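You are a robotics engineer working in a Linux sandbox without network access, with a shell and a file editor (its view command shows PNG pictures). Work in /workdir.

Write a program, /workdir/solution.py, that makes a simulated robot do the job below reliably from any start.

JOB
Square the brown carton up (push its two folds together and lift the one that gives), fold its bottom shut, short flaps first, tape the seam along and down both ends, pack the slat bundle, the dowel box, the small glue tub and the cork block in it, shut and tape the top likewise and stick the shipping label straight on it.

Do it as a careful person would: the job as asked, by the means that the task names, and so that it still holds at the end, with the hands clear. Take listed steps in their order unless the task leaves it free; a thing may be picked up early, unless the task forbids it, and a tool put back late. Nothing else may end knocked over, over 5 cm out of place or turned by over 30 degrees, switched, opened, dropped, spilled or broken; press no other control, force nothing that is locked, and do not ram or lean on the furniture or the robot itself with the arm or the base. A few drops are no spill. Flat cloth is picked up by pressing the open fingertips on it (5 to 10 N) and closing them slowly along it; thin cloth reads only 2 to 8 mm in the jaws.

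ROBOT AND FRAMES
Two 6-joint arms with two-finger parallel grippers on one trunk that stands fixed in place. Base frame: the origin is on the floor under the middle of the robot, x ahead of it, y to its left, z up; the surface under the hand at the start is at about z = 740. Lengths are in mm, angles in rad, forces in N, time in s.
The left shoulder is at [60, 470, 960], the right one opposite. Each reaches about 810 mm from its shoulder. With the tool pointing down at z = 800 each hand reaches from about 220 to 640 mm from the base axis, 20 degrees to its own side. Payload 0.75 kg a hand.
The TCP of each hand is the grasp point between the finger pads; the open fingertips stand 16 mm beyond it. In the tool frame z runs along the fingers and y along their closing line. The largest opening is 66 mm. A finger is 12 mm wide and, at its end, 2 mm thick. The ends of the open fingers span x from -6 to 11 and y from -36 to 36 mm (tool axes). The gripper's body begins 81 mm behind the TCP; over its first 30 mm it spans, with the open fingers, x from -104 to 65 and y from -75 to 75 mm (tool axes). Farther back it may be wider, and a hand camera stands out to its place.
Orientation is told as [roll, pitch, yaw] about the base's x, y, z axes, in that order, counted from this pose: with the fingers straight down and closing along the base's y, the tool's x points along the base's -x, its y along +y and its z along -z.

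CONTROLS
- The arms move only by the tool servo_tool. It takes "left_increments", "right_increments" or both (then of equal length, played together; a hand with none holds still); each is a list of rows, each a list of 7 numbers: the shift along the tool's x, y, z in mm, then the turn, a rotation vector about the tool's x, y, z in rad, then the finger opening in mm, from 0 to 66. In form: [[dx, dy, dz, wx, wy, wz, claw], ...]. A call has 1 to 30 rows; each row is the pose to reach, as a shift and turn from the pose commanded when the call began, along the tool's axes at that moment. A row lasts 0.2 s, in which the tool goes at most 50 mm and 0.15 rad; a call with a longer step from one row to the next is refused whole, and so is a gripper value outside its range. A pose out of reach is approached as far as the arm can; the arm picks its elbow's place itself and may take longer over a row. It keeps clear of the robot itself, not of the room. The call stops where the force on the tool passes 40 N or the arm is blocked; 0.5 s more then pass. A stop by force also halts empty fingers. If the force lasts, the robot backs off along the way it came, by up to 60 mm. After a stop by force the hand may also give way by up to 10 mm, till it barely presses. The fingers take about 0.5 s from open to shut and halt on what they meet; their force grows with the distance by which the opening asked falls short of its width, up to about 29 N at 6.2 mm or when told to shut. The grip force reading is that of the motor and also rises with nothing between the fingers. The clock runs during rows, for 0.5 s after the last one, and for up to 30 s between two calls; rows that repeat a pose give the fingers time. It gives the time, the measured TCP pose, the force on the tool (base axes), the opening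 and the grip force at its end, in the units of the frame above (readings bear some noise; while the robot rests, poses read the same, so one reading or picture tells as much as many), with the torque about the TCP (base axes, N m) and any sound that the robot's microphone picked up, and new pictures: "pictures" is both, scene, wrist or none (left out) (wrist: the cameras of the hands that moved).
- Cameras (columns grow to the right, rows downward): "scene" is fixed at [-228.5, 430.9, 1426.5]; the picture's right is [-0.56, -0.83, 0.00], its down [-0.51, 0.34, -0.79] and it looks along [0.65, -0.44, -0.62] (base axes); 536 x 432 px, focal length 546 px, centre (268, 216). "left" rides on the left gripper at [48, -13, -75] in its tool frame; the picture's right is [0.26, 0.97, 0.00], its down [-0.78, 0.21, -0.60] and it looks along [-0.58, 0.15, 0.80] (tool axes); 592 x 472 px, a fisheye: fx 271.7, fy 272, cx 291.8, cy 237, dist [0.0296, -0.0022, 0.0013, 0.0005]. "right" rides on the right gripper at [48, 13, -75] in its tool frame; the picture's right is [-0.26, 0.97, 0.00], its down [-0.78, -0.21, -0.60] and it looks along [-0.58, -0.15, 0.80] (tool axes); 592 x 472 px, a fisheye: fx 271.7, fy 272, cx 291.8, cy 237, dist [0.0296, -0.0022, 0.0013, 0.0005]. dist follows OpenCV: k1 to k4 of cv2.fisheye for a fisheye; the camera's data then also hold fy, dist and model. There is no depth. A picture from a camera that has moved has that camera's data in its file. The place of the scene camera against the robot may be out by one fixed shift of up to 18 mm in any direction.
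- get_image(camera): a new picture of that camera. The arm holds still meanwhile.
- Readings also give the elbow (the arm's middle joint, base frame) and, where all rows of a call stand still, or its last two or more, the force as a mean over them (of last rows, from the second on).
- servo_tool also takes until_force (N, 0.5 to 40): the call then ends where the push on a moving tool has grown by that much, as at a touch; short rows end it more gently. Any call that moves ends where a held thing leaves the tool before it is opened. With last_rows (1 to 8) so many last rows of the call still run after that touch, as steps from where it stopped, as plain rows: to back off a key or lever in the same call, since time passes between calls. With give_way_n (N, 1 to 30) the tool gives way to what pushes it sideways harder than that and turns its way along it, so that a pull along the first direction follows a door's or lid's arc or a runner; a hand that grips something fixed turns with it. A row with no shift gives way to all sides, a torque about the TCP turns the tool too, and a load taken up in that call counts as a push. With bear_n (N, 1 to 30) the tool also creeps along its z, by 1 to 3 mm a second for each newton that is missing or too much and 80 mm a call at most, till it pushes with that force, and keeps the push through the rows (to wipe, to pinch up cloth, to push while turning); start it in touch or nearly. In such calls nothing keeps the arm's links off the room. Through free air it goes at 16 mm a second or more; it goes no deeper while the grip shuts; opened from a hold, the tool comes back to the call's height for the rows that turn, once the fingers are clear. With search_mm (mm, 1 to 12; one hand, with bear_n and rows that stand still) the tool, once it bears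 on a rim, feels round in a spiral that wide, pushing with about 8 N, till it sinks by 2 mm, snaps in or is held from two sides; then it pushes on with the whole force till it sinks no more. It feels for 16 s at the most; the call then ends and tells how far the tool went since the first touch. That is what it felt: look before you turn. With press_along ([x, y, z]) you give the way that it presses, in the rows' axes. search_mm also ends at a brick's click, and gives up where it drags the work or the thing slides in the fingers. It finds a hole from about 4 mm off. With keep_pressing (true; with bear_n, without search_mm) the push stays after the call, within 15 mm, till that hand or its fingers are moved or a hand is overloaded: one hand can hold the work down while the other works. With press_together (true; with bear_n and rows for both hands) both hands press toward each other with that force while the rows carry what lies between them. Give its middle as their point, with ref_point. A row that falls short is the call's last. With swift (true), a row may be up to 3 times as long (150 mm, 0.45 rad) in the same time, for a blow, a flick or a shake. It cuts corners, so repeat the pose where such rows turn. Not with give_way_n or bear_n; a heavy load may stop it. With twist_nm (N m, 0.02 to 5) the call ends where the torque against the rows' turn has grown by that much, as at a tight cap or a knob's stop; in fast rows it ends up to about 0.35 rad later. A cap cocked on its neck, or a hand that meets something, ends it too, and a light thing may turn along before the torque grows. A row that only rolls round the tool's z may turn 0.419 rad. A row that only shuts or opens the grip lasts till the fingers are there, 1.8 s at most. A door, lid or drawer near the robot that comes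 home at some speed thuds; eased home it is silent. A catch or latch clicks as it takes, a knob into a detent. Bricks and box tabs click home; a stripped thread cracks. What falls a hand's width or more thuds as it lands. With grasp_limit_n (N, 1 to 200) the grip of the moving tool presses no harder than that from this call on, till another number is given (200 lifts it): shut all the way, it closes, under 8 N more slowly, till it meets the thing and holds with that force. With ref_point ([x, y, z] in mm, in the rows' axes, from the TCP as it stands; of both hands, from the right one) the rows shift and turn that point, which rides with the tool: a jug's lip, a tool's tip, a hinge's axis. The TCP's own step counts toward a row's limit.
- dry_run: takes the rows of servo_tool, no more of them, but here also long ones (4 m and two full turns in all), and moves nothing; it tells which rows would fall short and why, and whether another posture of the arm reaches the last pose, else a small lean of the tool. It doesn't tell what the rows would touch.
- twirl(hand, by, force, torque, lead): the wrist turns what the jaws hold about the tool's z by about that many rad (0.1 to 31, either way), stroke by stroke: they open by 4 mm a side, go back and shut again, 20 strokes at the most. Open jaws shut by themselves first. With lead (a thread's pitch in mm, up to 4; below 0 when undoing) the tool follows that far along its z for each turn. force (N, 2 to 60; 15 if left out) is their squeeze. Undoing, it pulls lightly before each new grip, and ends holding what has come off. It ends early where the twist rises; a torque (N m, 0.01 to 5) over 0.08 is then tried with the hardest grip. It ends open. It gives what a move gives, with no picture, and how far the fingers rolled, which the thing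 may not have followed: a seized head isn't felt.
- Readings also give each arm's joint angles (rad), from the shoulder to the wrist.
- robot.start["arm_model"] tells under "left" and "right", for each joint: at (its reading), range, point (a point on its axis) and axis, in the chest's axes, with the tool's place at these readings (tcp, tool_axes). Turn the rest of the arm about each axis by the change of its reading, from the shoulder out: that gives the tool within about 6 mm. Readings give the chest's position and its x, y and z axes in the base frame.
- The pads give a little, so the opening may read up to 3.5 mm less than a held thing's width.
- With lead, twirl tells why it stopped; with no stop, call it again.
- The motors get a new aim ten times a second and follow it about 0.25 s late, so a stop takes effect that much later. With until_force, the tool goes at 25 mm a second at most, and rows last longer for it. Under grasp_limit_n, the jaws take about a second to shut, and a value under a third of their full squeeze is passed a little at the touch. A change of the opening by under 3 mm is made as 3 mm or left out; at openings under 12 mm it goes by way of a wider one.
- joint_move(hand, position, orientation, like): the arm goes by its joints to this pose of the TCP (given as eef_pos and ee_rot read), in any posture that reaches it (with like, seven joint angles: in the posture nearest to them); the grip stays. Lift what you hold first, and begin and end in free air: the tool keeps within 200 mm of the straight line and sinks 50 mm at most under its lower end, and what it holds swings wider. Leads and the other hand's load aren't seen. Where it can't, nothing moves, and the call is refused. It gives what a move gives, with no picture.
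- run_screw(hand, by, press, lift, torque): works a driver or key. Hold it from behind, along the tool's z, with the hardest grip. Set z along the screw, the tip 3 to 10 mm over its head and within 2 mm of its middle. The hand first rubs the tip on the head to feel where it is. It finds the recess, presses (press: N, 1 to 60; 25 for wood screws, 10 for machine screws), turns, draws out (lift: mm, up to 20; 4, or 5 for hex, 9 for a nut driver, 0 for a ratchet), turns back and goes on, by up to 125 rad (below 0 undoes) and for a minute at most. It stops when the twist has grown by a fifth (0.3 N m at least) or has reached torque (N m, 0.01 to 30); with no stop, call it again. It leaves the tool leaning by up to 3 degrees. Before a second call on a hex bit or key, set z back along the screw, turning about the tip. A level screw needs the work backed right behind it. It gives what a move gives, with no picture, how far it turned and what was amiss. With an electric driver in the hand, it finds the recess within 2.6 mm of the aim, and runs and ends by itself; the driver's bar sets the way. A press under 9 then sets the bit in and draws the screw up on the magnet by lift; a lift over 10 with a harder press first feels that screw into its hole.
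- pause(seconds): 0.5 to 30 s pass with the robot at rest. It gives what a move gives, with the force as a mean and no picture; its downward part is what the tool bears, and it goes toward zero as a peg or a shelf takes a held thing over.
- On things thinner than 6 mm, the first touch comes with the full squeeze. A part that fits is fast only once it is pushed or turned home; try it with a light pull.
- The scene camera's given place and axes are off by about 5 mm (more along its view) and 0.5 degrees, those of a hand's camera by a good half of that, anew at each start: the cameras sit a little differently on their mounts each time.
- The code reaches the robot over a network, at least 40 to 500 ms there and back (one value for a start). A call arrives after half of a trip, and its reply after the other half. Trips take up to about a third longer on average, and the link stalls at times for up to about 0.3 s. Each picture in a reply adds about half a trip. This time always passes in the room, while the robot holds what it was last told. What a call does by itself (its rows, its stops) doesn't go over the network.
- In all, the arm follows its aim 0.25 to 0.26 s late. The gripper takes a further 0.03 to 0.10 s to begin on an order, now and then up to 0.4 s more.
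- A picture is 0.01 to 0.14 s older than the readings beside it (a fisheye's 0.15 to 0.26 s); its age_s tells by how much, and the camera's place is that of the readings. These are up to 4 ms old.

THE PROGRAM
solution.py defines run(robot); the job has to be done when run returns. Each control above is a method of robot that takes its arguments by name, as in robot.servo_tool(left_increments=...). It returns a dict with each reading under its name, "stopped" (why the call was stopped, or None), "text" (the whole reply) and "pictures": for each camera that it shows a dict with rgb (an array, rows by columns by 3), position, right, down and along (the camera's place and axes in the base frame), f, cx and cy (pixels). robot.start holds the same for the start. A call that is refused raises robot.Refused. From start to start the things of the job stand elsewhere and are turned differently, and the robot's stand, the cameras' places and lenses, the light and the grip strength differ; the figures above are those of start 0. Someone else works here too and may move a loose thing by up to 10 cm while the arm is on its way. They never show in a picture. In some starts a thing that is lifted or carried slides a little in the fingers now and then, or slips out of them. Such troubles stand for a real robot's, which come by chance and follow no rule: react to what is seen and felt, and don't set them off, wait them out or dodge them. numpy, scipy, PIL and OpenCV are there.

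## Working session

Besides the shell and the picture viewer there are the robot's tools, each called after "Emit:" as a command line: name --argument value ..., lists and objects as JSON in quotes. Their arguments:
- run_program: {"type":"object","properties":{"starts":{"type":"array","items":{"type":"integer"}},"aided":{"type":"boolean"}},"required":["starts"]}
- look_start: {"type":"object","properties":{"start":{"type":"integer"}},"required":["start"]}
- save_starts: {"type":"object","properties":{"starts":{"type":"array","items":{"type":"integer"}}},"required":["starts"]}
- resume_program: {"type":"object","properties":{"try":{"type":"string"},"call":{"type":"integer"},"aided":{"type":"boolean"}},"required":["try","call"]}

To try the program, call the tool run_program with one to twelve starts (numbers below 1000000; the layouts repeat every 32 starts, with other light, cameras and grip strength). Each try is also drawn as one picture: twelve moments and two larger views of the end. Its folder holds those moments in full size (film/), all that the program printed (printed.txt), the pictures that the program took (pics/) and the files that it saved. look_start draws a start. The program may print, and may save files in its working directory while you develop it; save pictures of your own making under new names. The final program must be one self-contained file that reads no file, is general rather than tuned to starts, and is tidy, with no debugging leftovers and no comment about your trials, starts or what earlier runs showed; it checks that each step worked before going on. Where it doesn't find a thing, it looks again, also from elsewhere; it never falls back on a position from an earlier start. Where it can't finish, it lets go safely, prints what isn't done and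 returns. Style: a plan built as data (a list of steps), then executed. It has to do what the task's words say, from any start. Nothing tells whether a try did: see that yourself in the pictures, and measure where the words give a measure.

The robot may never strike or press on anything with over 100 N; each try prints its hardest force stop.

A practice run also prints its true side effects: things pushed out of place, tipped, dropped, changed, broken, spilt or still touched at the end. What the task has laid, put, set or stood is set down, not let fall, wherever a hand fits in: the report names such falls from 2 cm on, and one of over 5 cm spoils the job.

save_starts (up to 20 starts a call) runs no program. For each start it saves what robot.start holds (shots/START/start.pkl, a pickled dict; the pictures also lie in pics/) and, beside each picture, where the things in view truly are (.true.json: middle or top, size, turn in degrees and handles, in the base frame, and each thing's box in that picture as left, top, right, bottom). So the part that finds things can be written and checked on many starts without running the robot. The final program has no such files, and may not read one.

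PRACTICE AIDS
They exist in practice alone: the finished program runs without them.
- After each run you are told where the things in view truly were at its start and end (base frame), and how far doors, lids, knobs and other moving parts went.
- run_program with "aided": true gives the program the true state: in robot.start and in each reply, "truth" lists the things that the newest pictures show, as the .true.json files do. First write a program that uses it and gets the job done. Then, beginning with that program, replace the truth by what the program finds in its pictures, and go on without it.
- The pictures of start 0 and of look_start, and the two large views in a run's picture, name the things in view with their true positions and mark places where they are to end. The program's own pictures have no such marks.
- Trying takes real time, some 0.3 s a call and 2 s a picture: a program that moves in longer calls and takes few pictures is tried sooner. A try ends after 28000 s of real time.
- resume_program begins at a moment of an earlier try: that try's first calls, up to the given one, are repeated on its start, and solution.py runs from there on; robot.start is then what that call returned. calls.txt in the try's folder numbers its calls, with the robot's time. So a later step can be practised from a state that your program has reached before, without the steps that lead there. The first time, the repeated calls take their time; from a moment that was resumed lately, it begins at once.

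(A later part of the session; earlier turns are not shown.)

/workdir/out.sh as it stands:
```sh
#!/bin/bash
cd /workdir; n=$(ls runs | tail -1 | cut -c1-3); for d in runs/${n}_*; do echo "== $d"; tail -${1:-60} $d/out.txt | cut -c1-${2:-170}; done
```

```bash
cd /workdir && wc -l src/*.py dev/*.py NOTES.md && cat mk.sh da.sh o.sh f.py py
```

```text
   126 src/a_geom.py
   276 src/b_robot.py
   116 src/c_view.py
   184 src/d_plan.py
    90 src/e_things.py
   237 src/f_moves.py
   212 src/g_sight.py
   113 src/h_state.py
   641 src/i_steps.py
    68 src/j_main.py
    86 dev/base.py
    90 dev/devtools.py
    21 dev/e1.py
    13 dev/e2.py
    33 dev/e3.py
    72 dev/kin.py
    91 dev/rep.py
    71 dev/stubs.py
    73 dev/x0.py
    26 dev/x1.py
    36 dev/x1_square.py
    32 dev/x1_squeeze.py
    26 dev/x1_stand.py
    36 dev/x2.py
    83 dev/x3.py
    64 dev/x3_tape.py
    27 dev/x4.py
    27 dev/x4_long.py
    54 dev/x5.py
    54 dev/x5_tape.py
    27 dev/x6.py
     1 dev/y1.py
    42 dev/y2.py
    99 NOTES.md
  3247 total
#!/bin/bash
cd /workdir; cat src/*.py dev/devtools.py $(for f in "$@"; do echo dev/$f.py; done) > solution.py; python3 -m py_compile solution.py
#!/bin/bash
cd /workdir; export EX=${EX:--999} OMP_NUM_THREADS=1 OPENBLAS_NUM_THREADS=1
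timeout 560 python3 dryall.py "list($1)[::2]" "${@:2}" > /tmp/d0.txt 2>&1 & timeout 560 python3 dryall.py "list($1)[1::2]" "${@:2}" > /tmp/d1.txt 2>&1; wait; cat /tmp/d0.txt /tmp/d1.txt | sort -s -n
#!/bin/bash
/workdir/out.sh ${1:-40} 400 | sed 's/array//g; s/[][()]//g; s/\.,//g; s/\. / /g; s/-0 /0 /g; s/np.float64//g; s/  */ /g' | cut -c1-${2:-170}
"""f.py [run] [start] : compact view of out.txt files (anomalies only; A=1 for all)"""
import sys, glob, os, re
n = int(sys.argv[1]) if len(sys.argv) > 1 else max(int(d[:3]) for d in os.listdir('/workdir/runs'))
skip = os.environ.get('SKIP', '').split(',')
for d in sorted(glob.glob(f"/workdir/runs/{n:03d}_start{sys.argv[2] if len(sys.argv) > 2 else '*'}")):
    o = ['\n==' + d[14:]]
    for l in open(d + '/out.txt'):
        l = re.sub(r' +', ' ', re.sub(r'array|np.float64|[][()]', '', l)).strip().replace('. ', ' '); w = l.split()
        if not w or w[0].split('#')[0] in skip: continue
        if not os.environ.get('A'):
            if w[0] == 'pick' and float(w[1]) > -0.5 or w[0] in ('rise', 'style') or l == 'slide 130' or 'heard: snap' in l: continue
            if w[0] == 'F' and min(map(float, w[2::3])) > .35: continue
            if w[0] == 'found' and max(map(float, w[2::2])) < 3: continue
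            if w[0][:2] == 'C#' and 'TRUE' not in l and float(w[2]) > .42: continue
            if w[0][:2] == 'L#' and float(w[3]) > .4 and 'TILT' not in l and ('e' not in w or max(abs(int(x.strip('y'))) for x in w[w.index('e') + 1:]) < 4): continue
        if w[0] == 'CK': l = f"<{w[2]} {w[4]}>"
        o.append(l.replace('rip, ', 'r').replace('rip', 'r').replace('stopped in row', 'row')[:300])
    print(o[0]); print('; '.join(o[1:]))
#!/bin/bash
cd /workdir; PYTHONPATH=$PYTHONPATH:/workdir exec python3 "$@"
```

```bash
cd /workdir && cat src/a_geom.py src/b_robot.py
```

```text
"""Squares up, tapes, packs, shuts and labels a carton with two arms.

Lengths are in mm and all poses are 4 x 4 matrices in the robot's base frame.
"""
import itertools
import re
from functools import partial

import cv2
import numpy as np
from scipy.optimize import least_squares

X, Y, Z = np.eye(3)
DOWN = np.diag([-1.0, 1.0, -1.0])


class Failure(Exception):
    """A step cannot be completed."""


class Refusal(Failure):
    """The robot did not accept a call."""


class Slip(Failure):
    """What a hand held has left it."""


# ---------------------------------------------------------------- geometry

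def vec(*a):
    return np.array(a, float)


def norm(v):
    return np.linalg.norm(v, axis=-1)


def unit(v):
    v = np.asarray(v, float)
    return v / np.maximum(norm(v), 1e-12)[..., None]


def wrap(a, period=2 * np.pi):
    return (a + period / 2) % period - period / 2


def cosd(a):
    return np.cos(np.radians(a))


def sind(a):
    return np.sin(np.radians(a))


def from_rotvec(w):
    return cv2.Rodrigues(np.asarray(w, float))[0]


def rotvec(R):
    return cv2.Rodrigues(np.ascontiguousarray(R[:3, :3]))[0].ravel()


def rot(axis, degrees):
    return from_rotvec(unit(axis) * np.radians(degrees))


def pose(p=(0, 0, 0), R=np.eye(3)):
    T = np.eye(4)
    T[:3, :3], T[:3, 3] = R, p
    return T


def shift(*p):
    return pose(np.hstack(p))


def turn(axis, degrees, about=(0, 0, 0)):
    R = rot(axis, degrees)
    return pose(about - R @ about, R)


def nudge(x):
    """A small motion: three shifts in mm and three turns in degrees."""
    return pose(x[:3], from_rotvec(np.radians(x[3:6])))


def inv(T):
    return pose(-T[:3, :3].T @ T[:3, 3], T[:3, :3].T)


def apply(T, P):
    return np.asarray(P, float) @ T[:3, :3].T + T[:3, 3]


def blend(A, B, t):
    w = rotvec(A[:3, :3].T @ B[:3, :3])
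    return pose(A[:3, 3] + t * (B[:3, 3] - A[:3, 3]), A[:3, :3] @ from_rotvec(w * t))


def gap(A, B):
    """Distance and angle (degrees) between two poses."""
    return norm(A[:3, 3] - B[:3, 3]), np.degrees(norm(rotvec(inv(A) @ B)))


def axes(z, x=None, y=None):
    """The rotation with this z axis whose x (or y) axis is nearest to the one given."""
    z = unit(z)
    y = unit(np.cross(z, x)) if y is None else unit(np.cross(z, np.cross(y, z)))
    return np.c_[np.cross(y, z), y, z]


def heading(v):
    return np.degrees(np.arctan2(v[1], v[0]))


def planar(x, y, yaw, z=0.0):
    return pose((x, y, z), rot(Z, yaw))


def padded(lists):
    """The lists, brought to one length by repeating their last entries."""
    lists = list(map(list, lists))
    return [entries + entries[-1:] * (max(map(len, lists)) - len(entries)) for entries in lists]


# ---------------------------------------------------------------- robot

TIP = 16.0


def tip_at(p, R):
    """The tool pose that puts the fingertips' midpoint at p."""
    return pose(p, R) @ shift(0, 0, -TIP)


class Arm:
    """Kinematics, calibration and the commanded and measured state of one arm."""

    JOINTS = [0, 1, 3, 4, 5, 6]
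    SAG = vec(0.7, 0.15, 0.165, 0.7, 0.45, 3.0)  # degrees per N m
    FRICTION = vec(0.29, 0.15, 0.34, 0.11, 0.03, 0.22)  # degrees
    LOAD_FRICTION = vec(0, 0.075, 0.035, 0, 0.15, 0)  # degrees per N m

    def __init__(self, name, start):
        self.name, self.side = name, 1 if name == "left" else -1
        model = start["arm_model"][name]
        at, points, dirs, self.limits = (np.array(model[k], float)[self.JOINTS]
                                         for k in ("at", "point", "axis", "range"))
        self.shoulder = points[1] + np.round(start["chest position"])
        upper = points[2] - points[1]
        self.upper, self.fore = norm(upper), norm(points[4] - points[2])
        self.hand = norm(model["tcp"] - points[4])
        self.crank = np.arctan2(upper @ np.cross(dirs[1], Z), upper[2]) - at[1]
        s = np.sign(dirs[0, 2])
        self.signs = vec(s, 1, 1, s, 1, s)
        self.offset, self.rise = np.zeros(6), 0 * Z
        self.read(start)
        self.mount = inv(self.reading) @ camera_pose(start["pictures"][name])
        self.mount_error = np.eye(4)
        self.load, self.cargo = (0.0, vec(0, 0, 0)), np.zeros((0, 4))
        self.opening = float(np.clip(self.width, 0, 66))
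        self.resync()

    def read(self, reply):
        get = lambda key: np.array(reply[f"{self.name}_{key}"], float)
        roll, pitch, yaw = np.degrees(get("ee_rot"))
        self.reading = pose(get("eef_pos") + self.rise, rot(Z, yaw) @ rot(Y, pitch) @ rot(X, roll) @ DOWN)
        self.joints = get("joint angles")[self.JOINTS]
        self.force, self.torque = get("contact_force"), get("ft_torque")
        self.width, self.squeeze = float(get("width")), float(get("gripper_force"))

    def resync(self):
        """Takes the place where the arm is as the place where it is meant to be."""
        self.q, self.aim = self.joints + self.offset, self.now
        self.trim, self.drag, self.sent = np.zeros(6), np.zeros(6), self.q
        self.command, self.synced = self.reading, False
        self.push = np.zeros(3)

    def motor_pose(self, q):
        """The pose to ask for so that, sagging and dragging, the joints come to q."""
        T, points, dirs = self.chain(q)
        masses = ((1, 0.8, 0.3 * points[1] + 0.7 * points[2]), (2, 0.73, 0.37 * points[2] + 0.63 * points[4]),
                  (5, 0.7, apply(T, (-10, 0, -110))), (5, self.load[0], apply(T, self.load[1])))
        weight = np.zeros(6)
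        for last, kg, centre in masses:
            lever = (centre - points)[:last + 1]
            weight[:last + 1] += 0.00981 * kg * (lever[:, 0] * dirs[:last + 1, 1] - lever[:, 1] * dirs[:last + 1, 0])
        weight -= 0.001 * (np.cross(apply(T, Z * TIP) - points, self.push) * dirs).sum(1)
        q = q + self.trim
        self.drag, self.sent = np.clip(self.drag + (q - self.sent) / 0.001, -1, 1), q
        friction = (self.FRICTION + self.LOAD_FRICTION * abs(weight)) * self.drag
        return self.fk(q - self.offset + np.radians(friction - self.SAG * weight))

    def corrected(self, reading, joints, offset):
        return self.fk(joints + offset) @ inv(self.fk(joints)) @ reading

    @property
    def now(self):
        return self.corrected(self.reading, self.joints, self.offset)

    def chain(self, q):
        """The tool pose, a point on each joint's axis and these axes."""
        R, p, points, dirs = np.eye(3), self.shoulder, [], []
        links = (0 * Z, self.upper * vec(np.sin(self.crank), 0, np.cos(self.crank)),
                 0 * Z, self.fore * Z, 0 * Z, self.hand * Z)
        for angle, sign, about_z, link in zip(q * self.signs, self.signs, (1, 0, 0, 1, 0, 1), links):
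            c, s = np.cos(angle), np.sin(angle)
            points.append(p)
            dirs.append(R[:, 1 + about_z] * sign)
            R = R @ (((c, -s, 0), (s, c, 0), (0, 0, 1)) if about_z else ((c, 0, s), (0, 1, 0), (-s, 0, c)))
            p = p + R @ link
        return pose(p, R), np.array(points), np.array(dirs)

    def fk(self, q):
        return self.chain(q)[0]

    def jacobian(self, q):
        T, points, dirs = self.chain(q)
        return T, np.r_[np.cross(dirs, T[:3, 3] - points).T, dirs.T]

    def slack(self, q):
        """How far (rad) the nearest joint is from its limit."""
        return min((q - self.offset - self.limits[:, 0]).min(), (self.limits[:, 1] - q + self.offset).min())

    def postures(self, T):
        """All joint angles within the limits that reach this pose."""
        w = T[:3, 3] - T[:3, 2] * self.hand - self.shoulder
        c = (w @ w - self.upper ** 2 - self.fore ** 2) / (2 * self.upper * self.fore)
        if abs(c) > 1:
            return []
        bend, waist = np.arccos(c), np.arctan2(w[1], w[0])
        lean = np.arctan2(np.hypot(w[0], w[1]), w[2]) - np.arctan2(self.fore * np.sin(bend), self.upper + self.fore * c)
        M = (from_rotvec(Z * waist) @ from_rotvec(Y * (lean + bend))).T @ T[:3, :3]
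        a, b, d = np.arctan2(M[1, 2], M[0, 2]), np.arccos(np.clip(M[2, 2], -1, 1)), np.arctan2(M[2, 1], -M[2, 0])
        found = [vec(waist, lean - self.crank, bend + self.crank, *wrist) * self.signs
                 for wrist in ((a, b, d), (wrap(a + np.pi), -b, wrap(d + np.pi)))]
        return [q for q in found if self.slack(q) > 0]

    def follow(self, T, q):
        """The joint angles for a pose close to that of q."""
        weights = vec(1, 1, 1, 200, 200, 200)
        for _ in range(30):
            at, J = self.jacobian(q)
            miss = np.r_[T[:3, 3] - at[:3, 3], rotvec(T[:3, :3] @ at[:3, :3].T)] * weights
            if norm(miss) < 0.2:
                break
            J = J * weights[:, None]
            q = q + np.linalg.solve(J.T @ J + 30 * np.eye(6), J.T @ miss)
        if norm(miss) > 3 or self.slack(q) < 0:
            raise Failure(f"the {self.name} hand cannot reach {T[:3, 3].round()} {q.round(2)}")
        return q

    def line(self, q, T, steps):
        qs, start = [q], self.fk(q)
        for t in steps:
            qs.append(self.follow(blend(start, T, t), qs[-1]))
        return qs


class Robot:
    """Moves both arms to true poses and takes pictures whose cameras are placed truly."""

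    def __init__(self, link):
        self.link, self.heard = link, ""
        self.left, self.right = Arm("left", link.start), Arm("right", link.start)
        self.arms = (self.left, self.right)
        self.scene_pose = camera_pose(link.start["pictures"]["scene"])

    def other(self, arm):
        return self.right if arm is self.left else self.left

    def call(self, control, **arguments):
        try:
            reply = getattr(self.link, control)(**arguments)
        except self.link.Refused as refusal:
            raise Refusal(str(refusal)) from refusal
        self.heard += "".join(line for line in reply["text"].splitlines() if line.startswith("heard"))
        if "left_eef_pos" in reply:
            for arm in self.arms:
                arm.read(reply)
        return reply

    def look(self, arm=None):
        name = arm.name if arm else "scene"
        picture = self.call("get_image", camera=name)["pictures"][name]
        if arm is None:
            return View(picture, self.scene_pose)
        reading = shift(arm.rise) @ camera_pose(picture)
        return View(picture, arm.corrected(reading, arm.joints, arm.offset) @ arm.mount_error, arm, reading)

    def level(self, rise):
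        """From now on adds this shift to all places of the arms and the cameras."""
        self.scene_pose = shift(rise) @ self.scene_pose
        for arm in self.arms:
            arm.rise, arm.shoulder = arm.rise + rise, arm.shoulder + rise
            arm.reading, arm.command, arm.aim = shift(rise) @ (arm.reading, arm.command, arm.aim)

    def stop_of(self, reply):
        """Raises if a call was stopped, unless only a flap left the gap between the fingers of an empty hand."""
        stopped = reply["stopped"] or ("out of reach" if "out of reach" in reply["text"] else "")
        if stopped and not any(f"({arm.name} hand): the held thing" in stopped for arm in self.arms if not arm.load[0]):
            for arm in self.arms:
                arm.resync()
            raise (Slip if "the held thing" in stopped else Failure)(stopped)
        return stopped

    def jump(self, arm, q):
        """Moves by an absolute order, after which the commanded pose is known exactly."""
        arm.trim = np.zeros(6)
        T = arm.motor_pose(q)
        R = T[:3, :3] @ DOWN
        angles = vec(np.arctan2(R[2, 1], R[2, 2]), -np.arcsin(R[2, 0]), np.arctan2(R[1, 0], R[0, 0]))
        reply = self.call("joint_move", hand=arm.name, position=(T[:3, 3] - arm.rise).tolist(),
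                          orientation=angles.tolist(), like=np.insert(q, 2, 0).tolist())
        arm.command, arm.q, arm.aim, arm.synced = T, q, arm.fk(q), True
        if self.stop_of(reply):
            self.sync(self.other(arm), arm)

    def sync(self, *arms):
        """Restores the commanded poses, which a stop has changed."""
        for arm in arms:
            try:
                self.jump(arm, arm.q)
            except Refusal:
                arm.command, arm.synced = arm.reading, True

    def play(self, tracks, **options):
        """Runs rows of (joint angles, opening, push) for one or both arms."""
        tracks = dict(zip(tracks, padded(tracks.values())))
        self.sync(*(arm for arm in tracks if not arm.synced))
        while any(tracks.values()):
            arguments, ends, done = dict(options), {}, 30
            for arm, rows in tracks.items():
                increments = arguments[arm.name + "_increments"] = []
                for arm.q, arm.opening, arm.push in rows[:done]:
                    ends[arm] = arm.motor_pose(arm.q)
                    step = inv(arm.command) @ ends[arm]
                    increments.append([*step[:3, 3].tolist(), *rotvec(step).tolist(), float(arm.opening)])
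            reply = self.call("servo_tool", **arguments)
            for arm in tracks:
                arm.command, arm.aim = ends[arm], arm.fk(arm.q)
            if self.stop_of(reply):
                row = re.search(r"row (\d+)", reply["stopped"])
                done = max(min(int(row[1]) if row else done, len(increments)) - 1, 0)
                for arm, rows in tracks.items():
                    arm.q, arm.opening, arm.push = rows[done]
                self.sync(*self.arms)
            tracks = {arm: rows[done:] for arm, rows in tracks.items()}

    def move(self, paths, step=30.0, hold=0, **options):
        """Moves along straight lines through waypoints: a pose, an opening, a push (N) or a tuple of these."""
        tracks = {arm: [(arm.q, arm.opening, arm.push)] for arm in paths}
        for waypoints in zip(*padded(paths.values())):
            legs, n = {}, 1
            for arm, waypoint in zip(paths, waypoints):
                q, opening, push = tracks[arm][-1]
                goal = [opening, push, arm.fk(q)]
                for part in waypoint if isinstance(waypoint, tuple) else (waypoint,):
                    goal[np.ndim(part)] = part
                lengths = vec(*gap(arm.fk(q), goal[2]), norm(goal[1] - push)) / (step, min(6.0, step / 2), 3)
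                legs[arm], n = goal, max(n, int(np.ceil(lengths.max() - 0.05)))
            while True:
                steps = np.arange(1, n + 1) / n
                qs = {arm: arm.line(tracks[arm][-1][0], goal[2], steps) for arm, goal in legs.items()}
                if n > 100 or max(abs(np.diff(q, axis=0)).max() for q in qs.values()) < 0.2:
                    break
                n *= 2
            for arm, (opening, push, _) in legs.items():
                before = tracks[arm][-1][2]
                tracks[arm] += [(q, opening, before + t * (push - before)) for q, t in zip(qs[arm][1:], steps)]
        return self.play({arm: rows[1:] + rows[-1:] * hold for arm, rows in tracks.items()}, **options)

    def go(self, arm, *waypoints, **options):
        return self.move({arm: waypoints}, **options)

    def swing(self, routes, hold=0, step=34.0):
        """Moves by the joints through lists of joint angles."""
        tracks = {}
        for arm, route in routes.items():
            rows, q = [], arm.q
            for goal in route:
                samples = [arm.fk(q + (goal - q) * t) for t in np.linspace(0, 1, 11)]
                worst = np.max([gap(a, b) for a, b in zip(samples, samples[1:])], axis=0) * 10
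                n = int(max(worst[0] / step, worst[1] / 6.0, abs(goal - q).max() / 0.14)) + 1
                rows += [(q + (goal - q) * i / n, arm.opening, arm.push) for i in range(1, n + 1)]
                q = goal
            tracks[arm] = rows + rows[-1:] * hold
        return self.play(tracks)

    def settle(self, *arms, within=1.5):
        """Trims the commands until the soft joints hold the tools where they are meant to be."""
        for _ in range(4):
            off = [arm for arm in arms if max(gap(arm.now, arm.aim) / vec(1, 0.7)) > within]
            if not off:
                break
            for arm in off:
                miss = arm.q - arm.follow(arm.now, arm.q)
                arm.trim = np.clip(arm.trim + miss, -0.06, 0.06)
            self.play({arm: [(arm.q, arm.opening, arm.push)] * 2 for arm in off})
```

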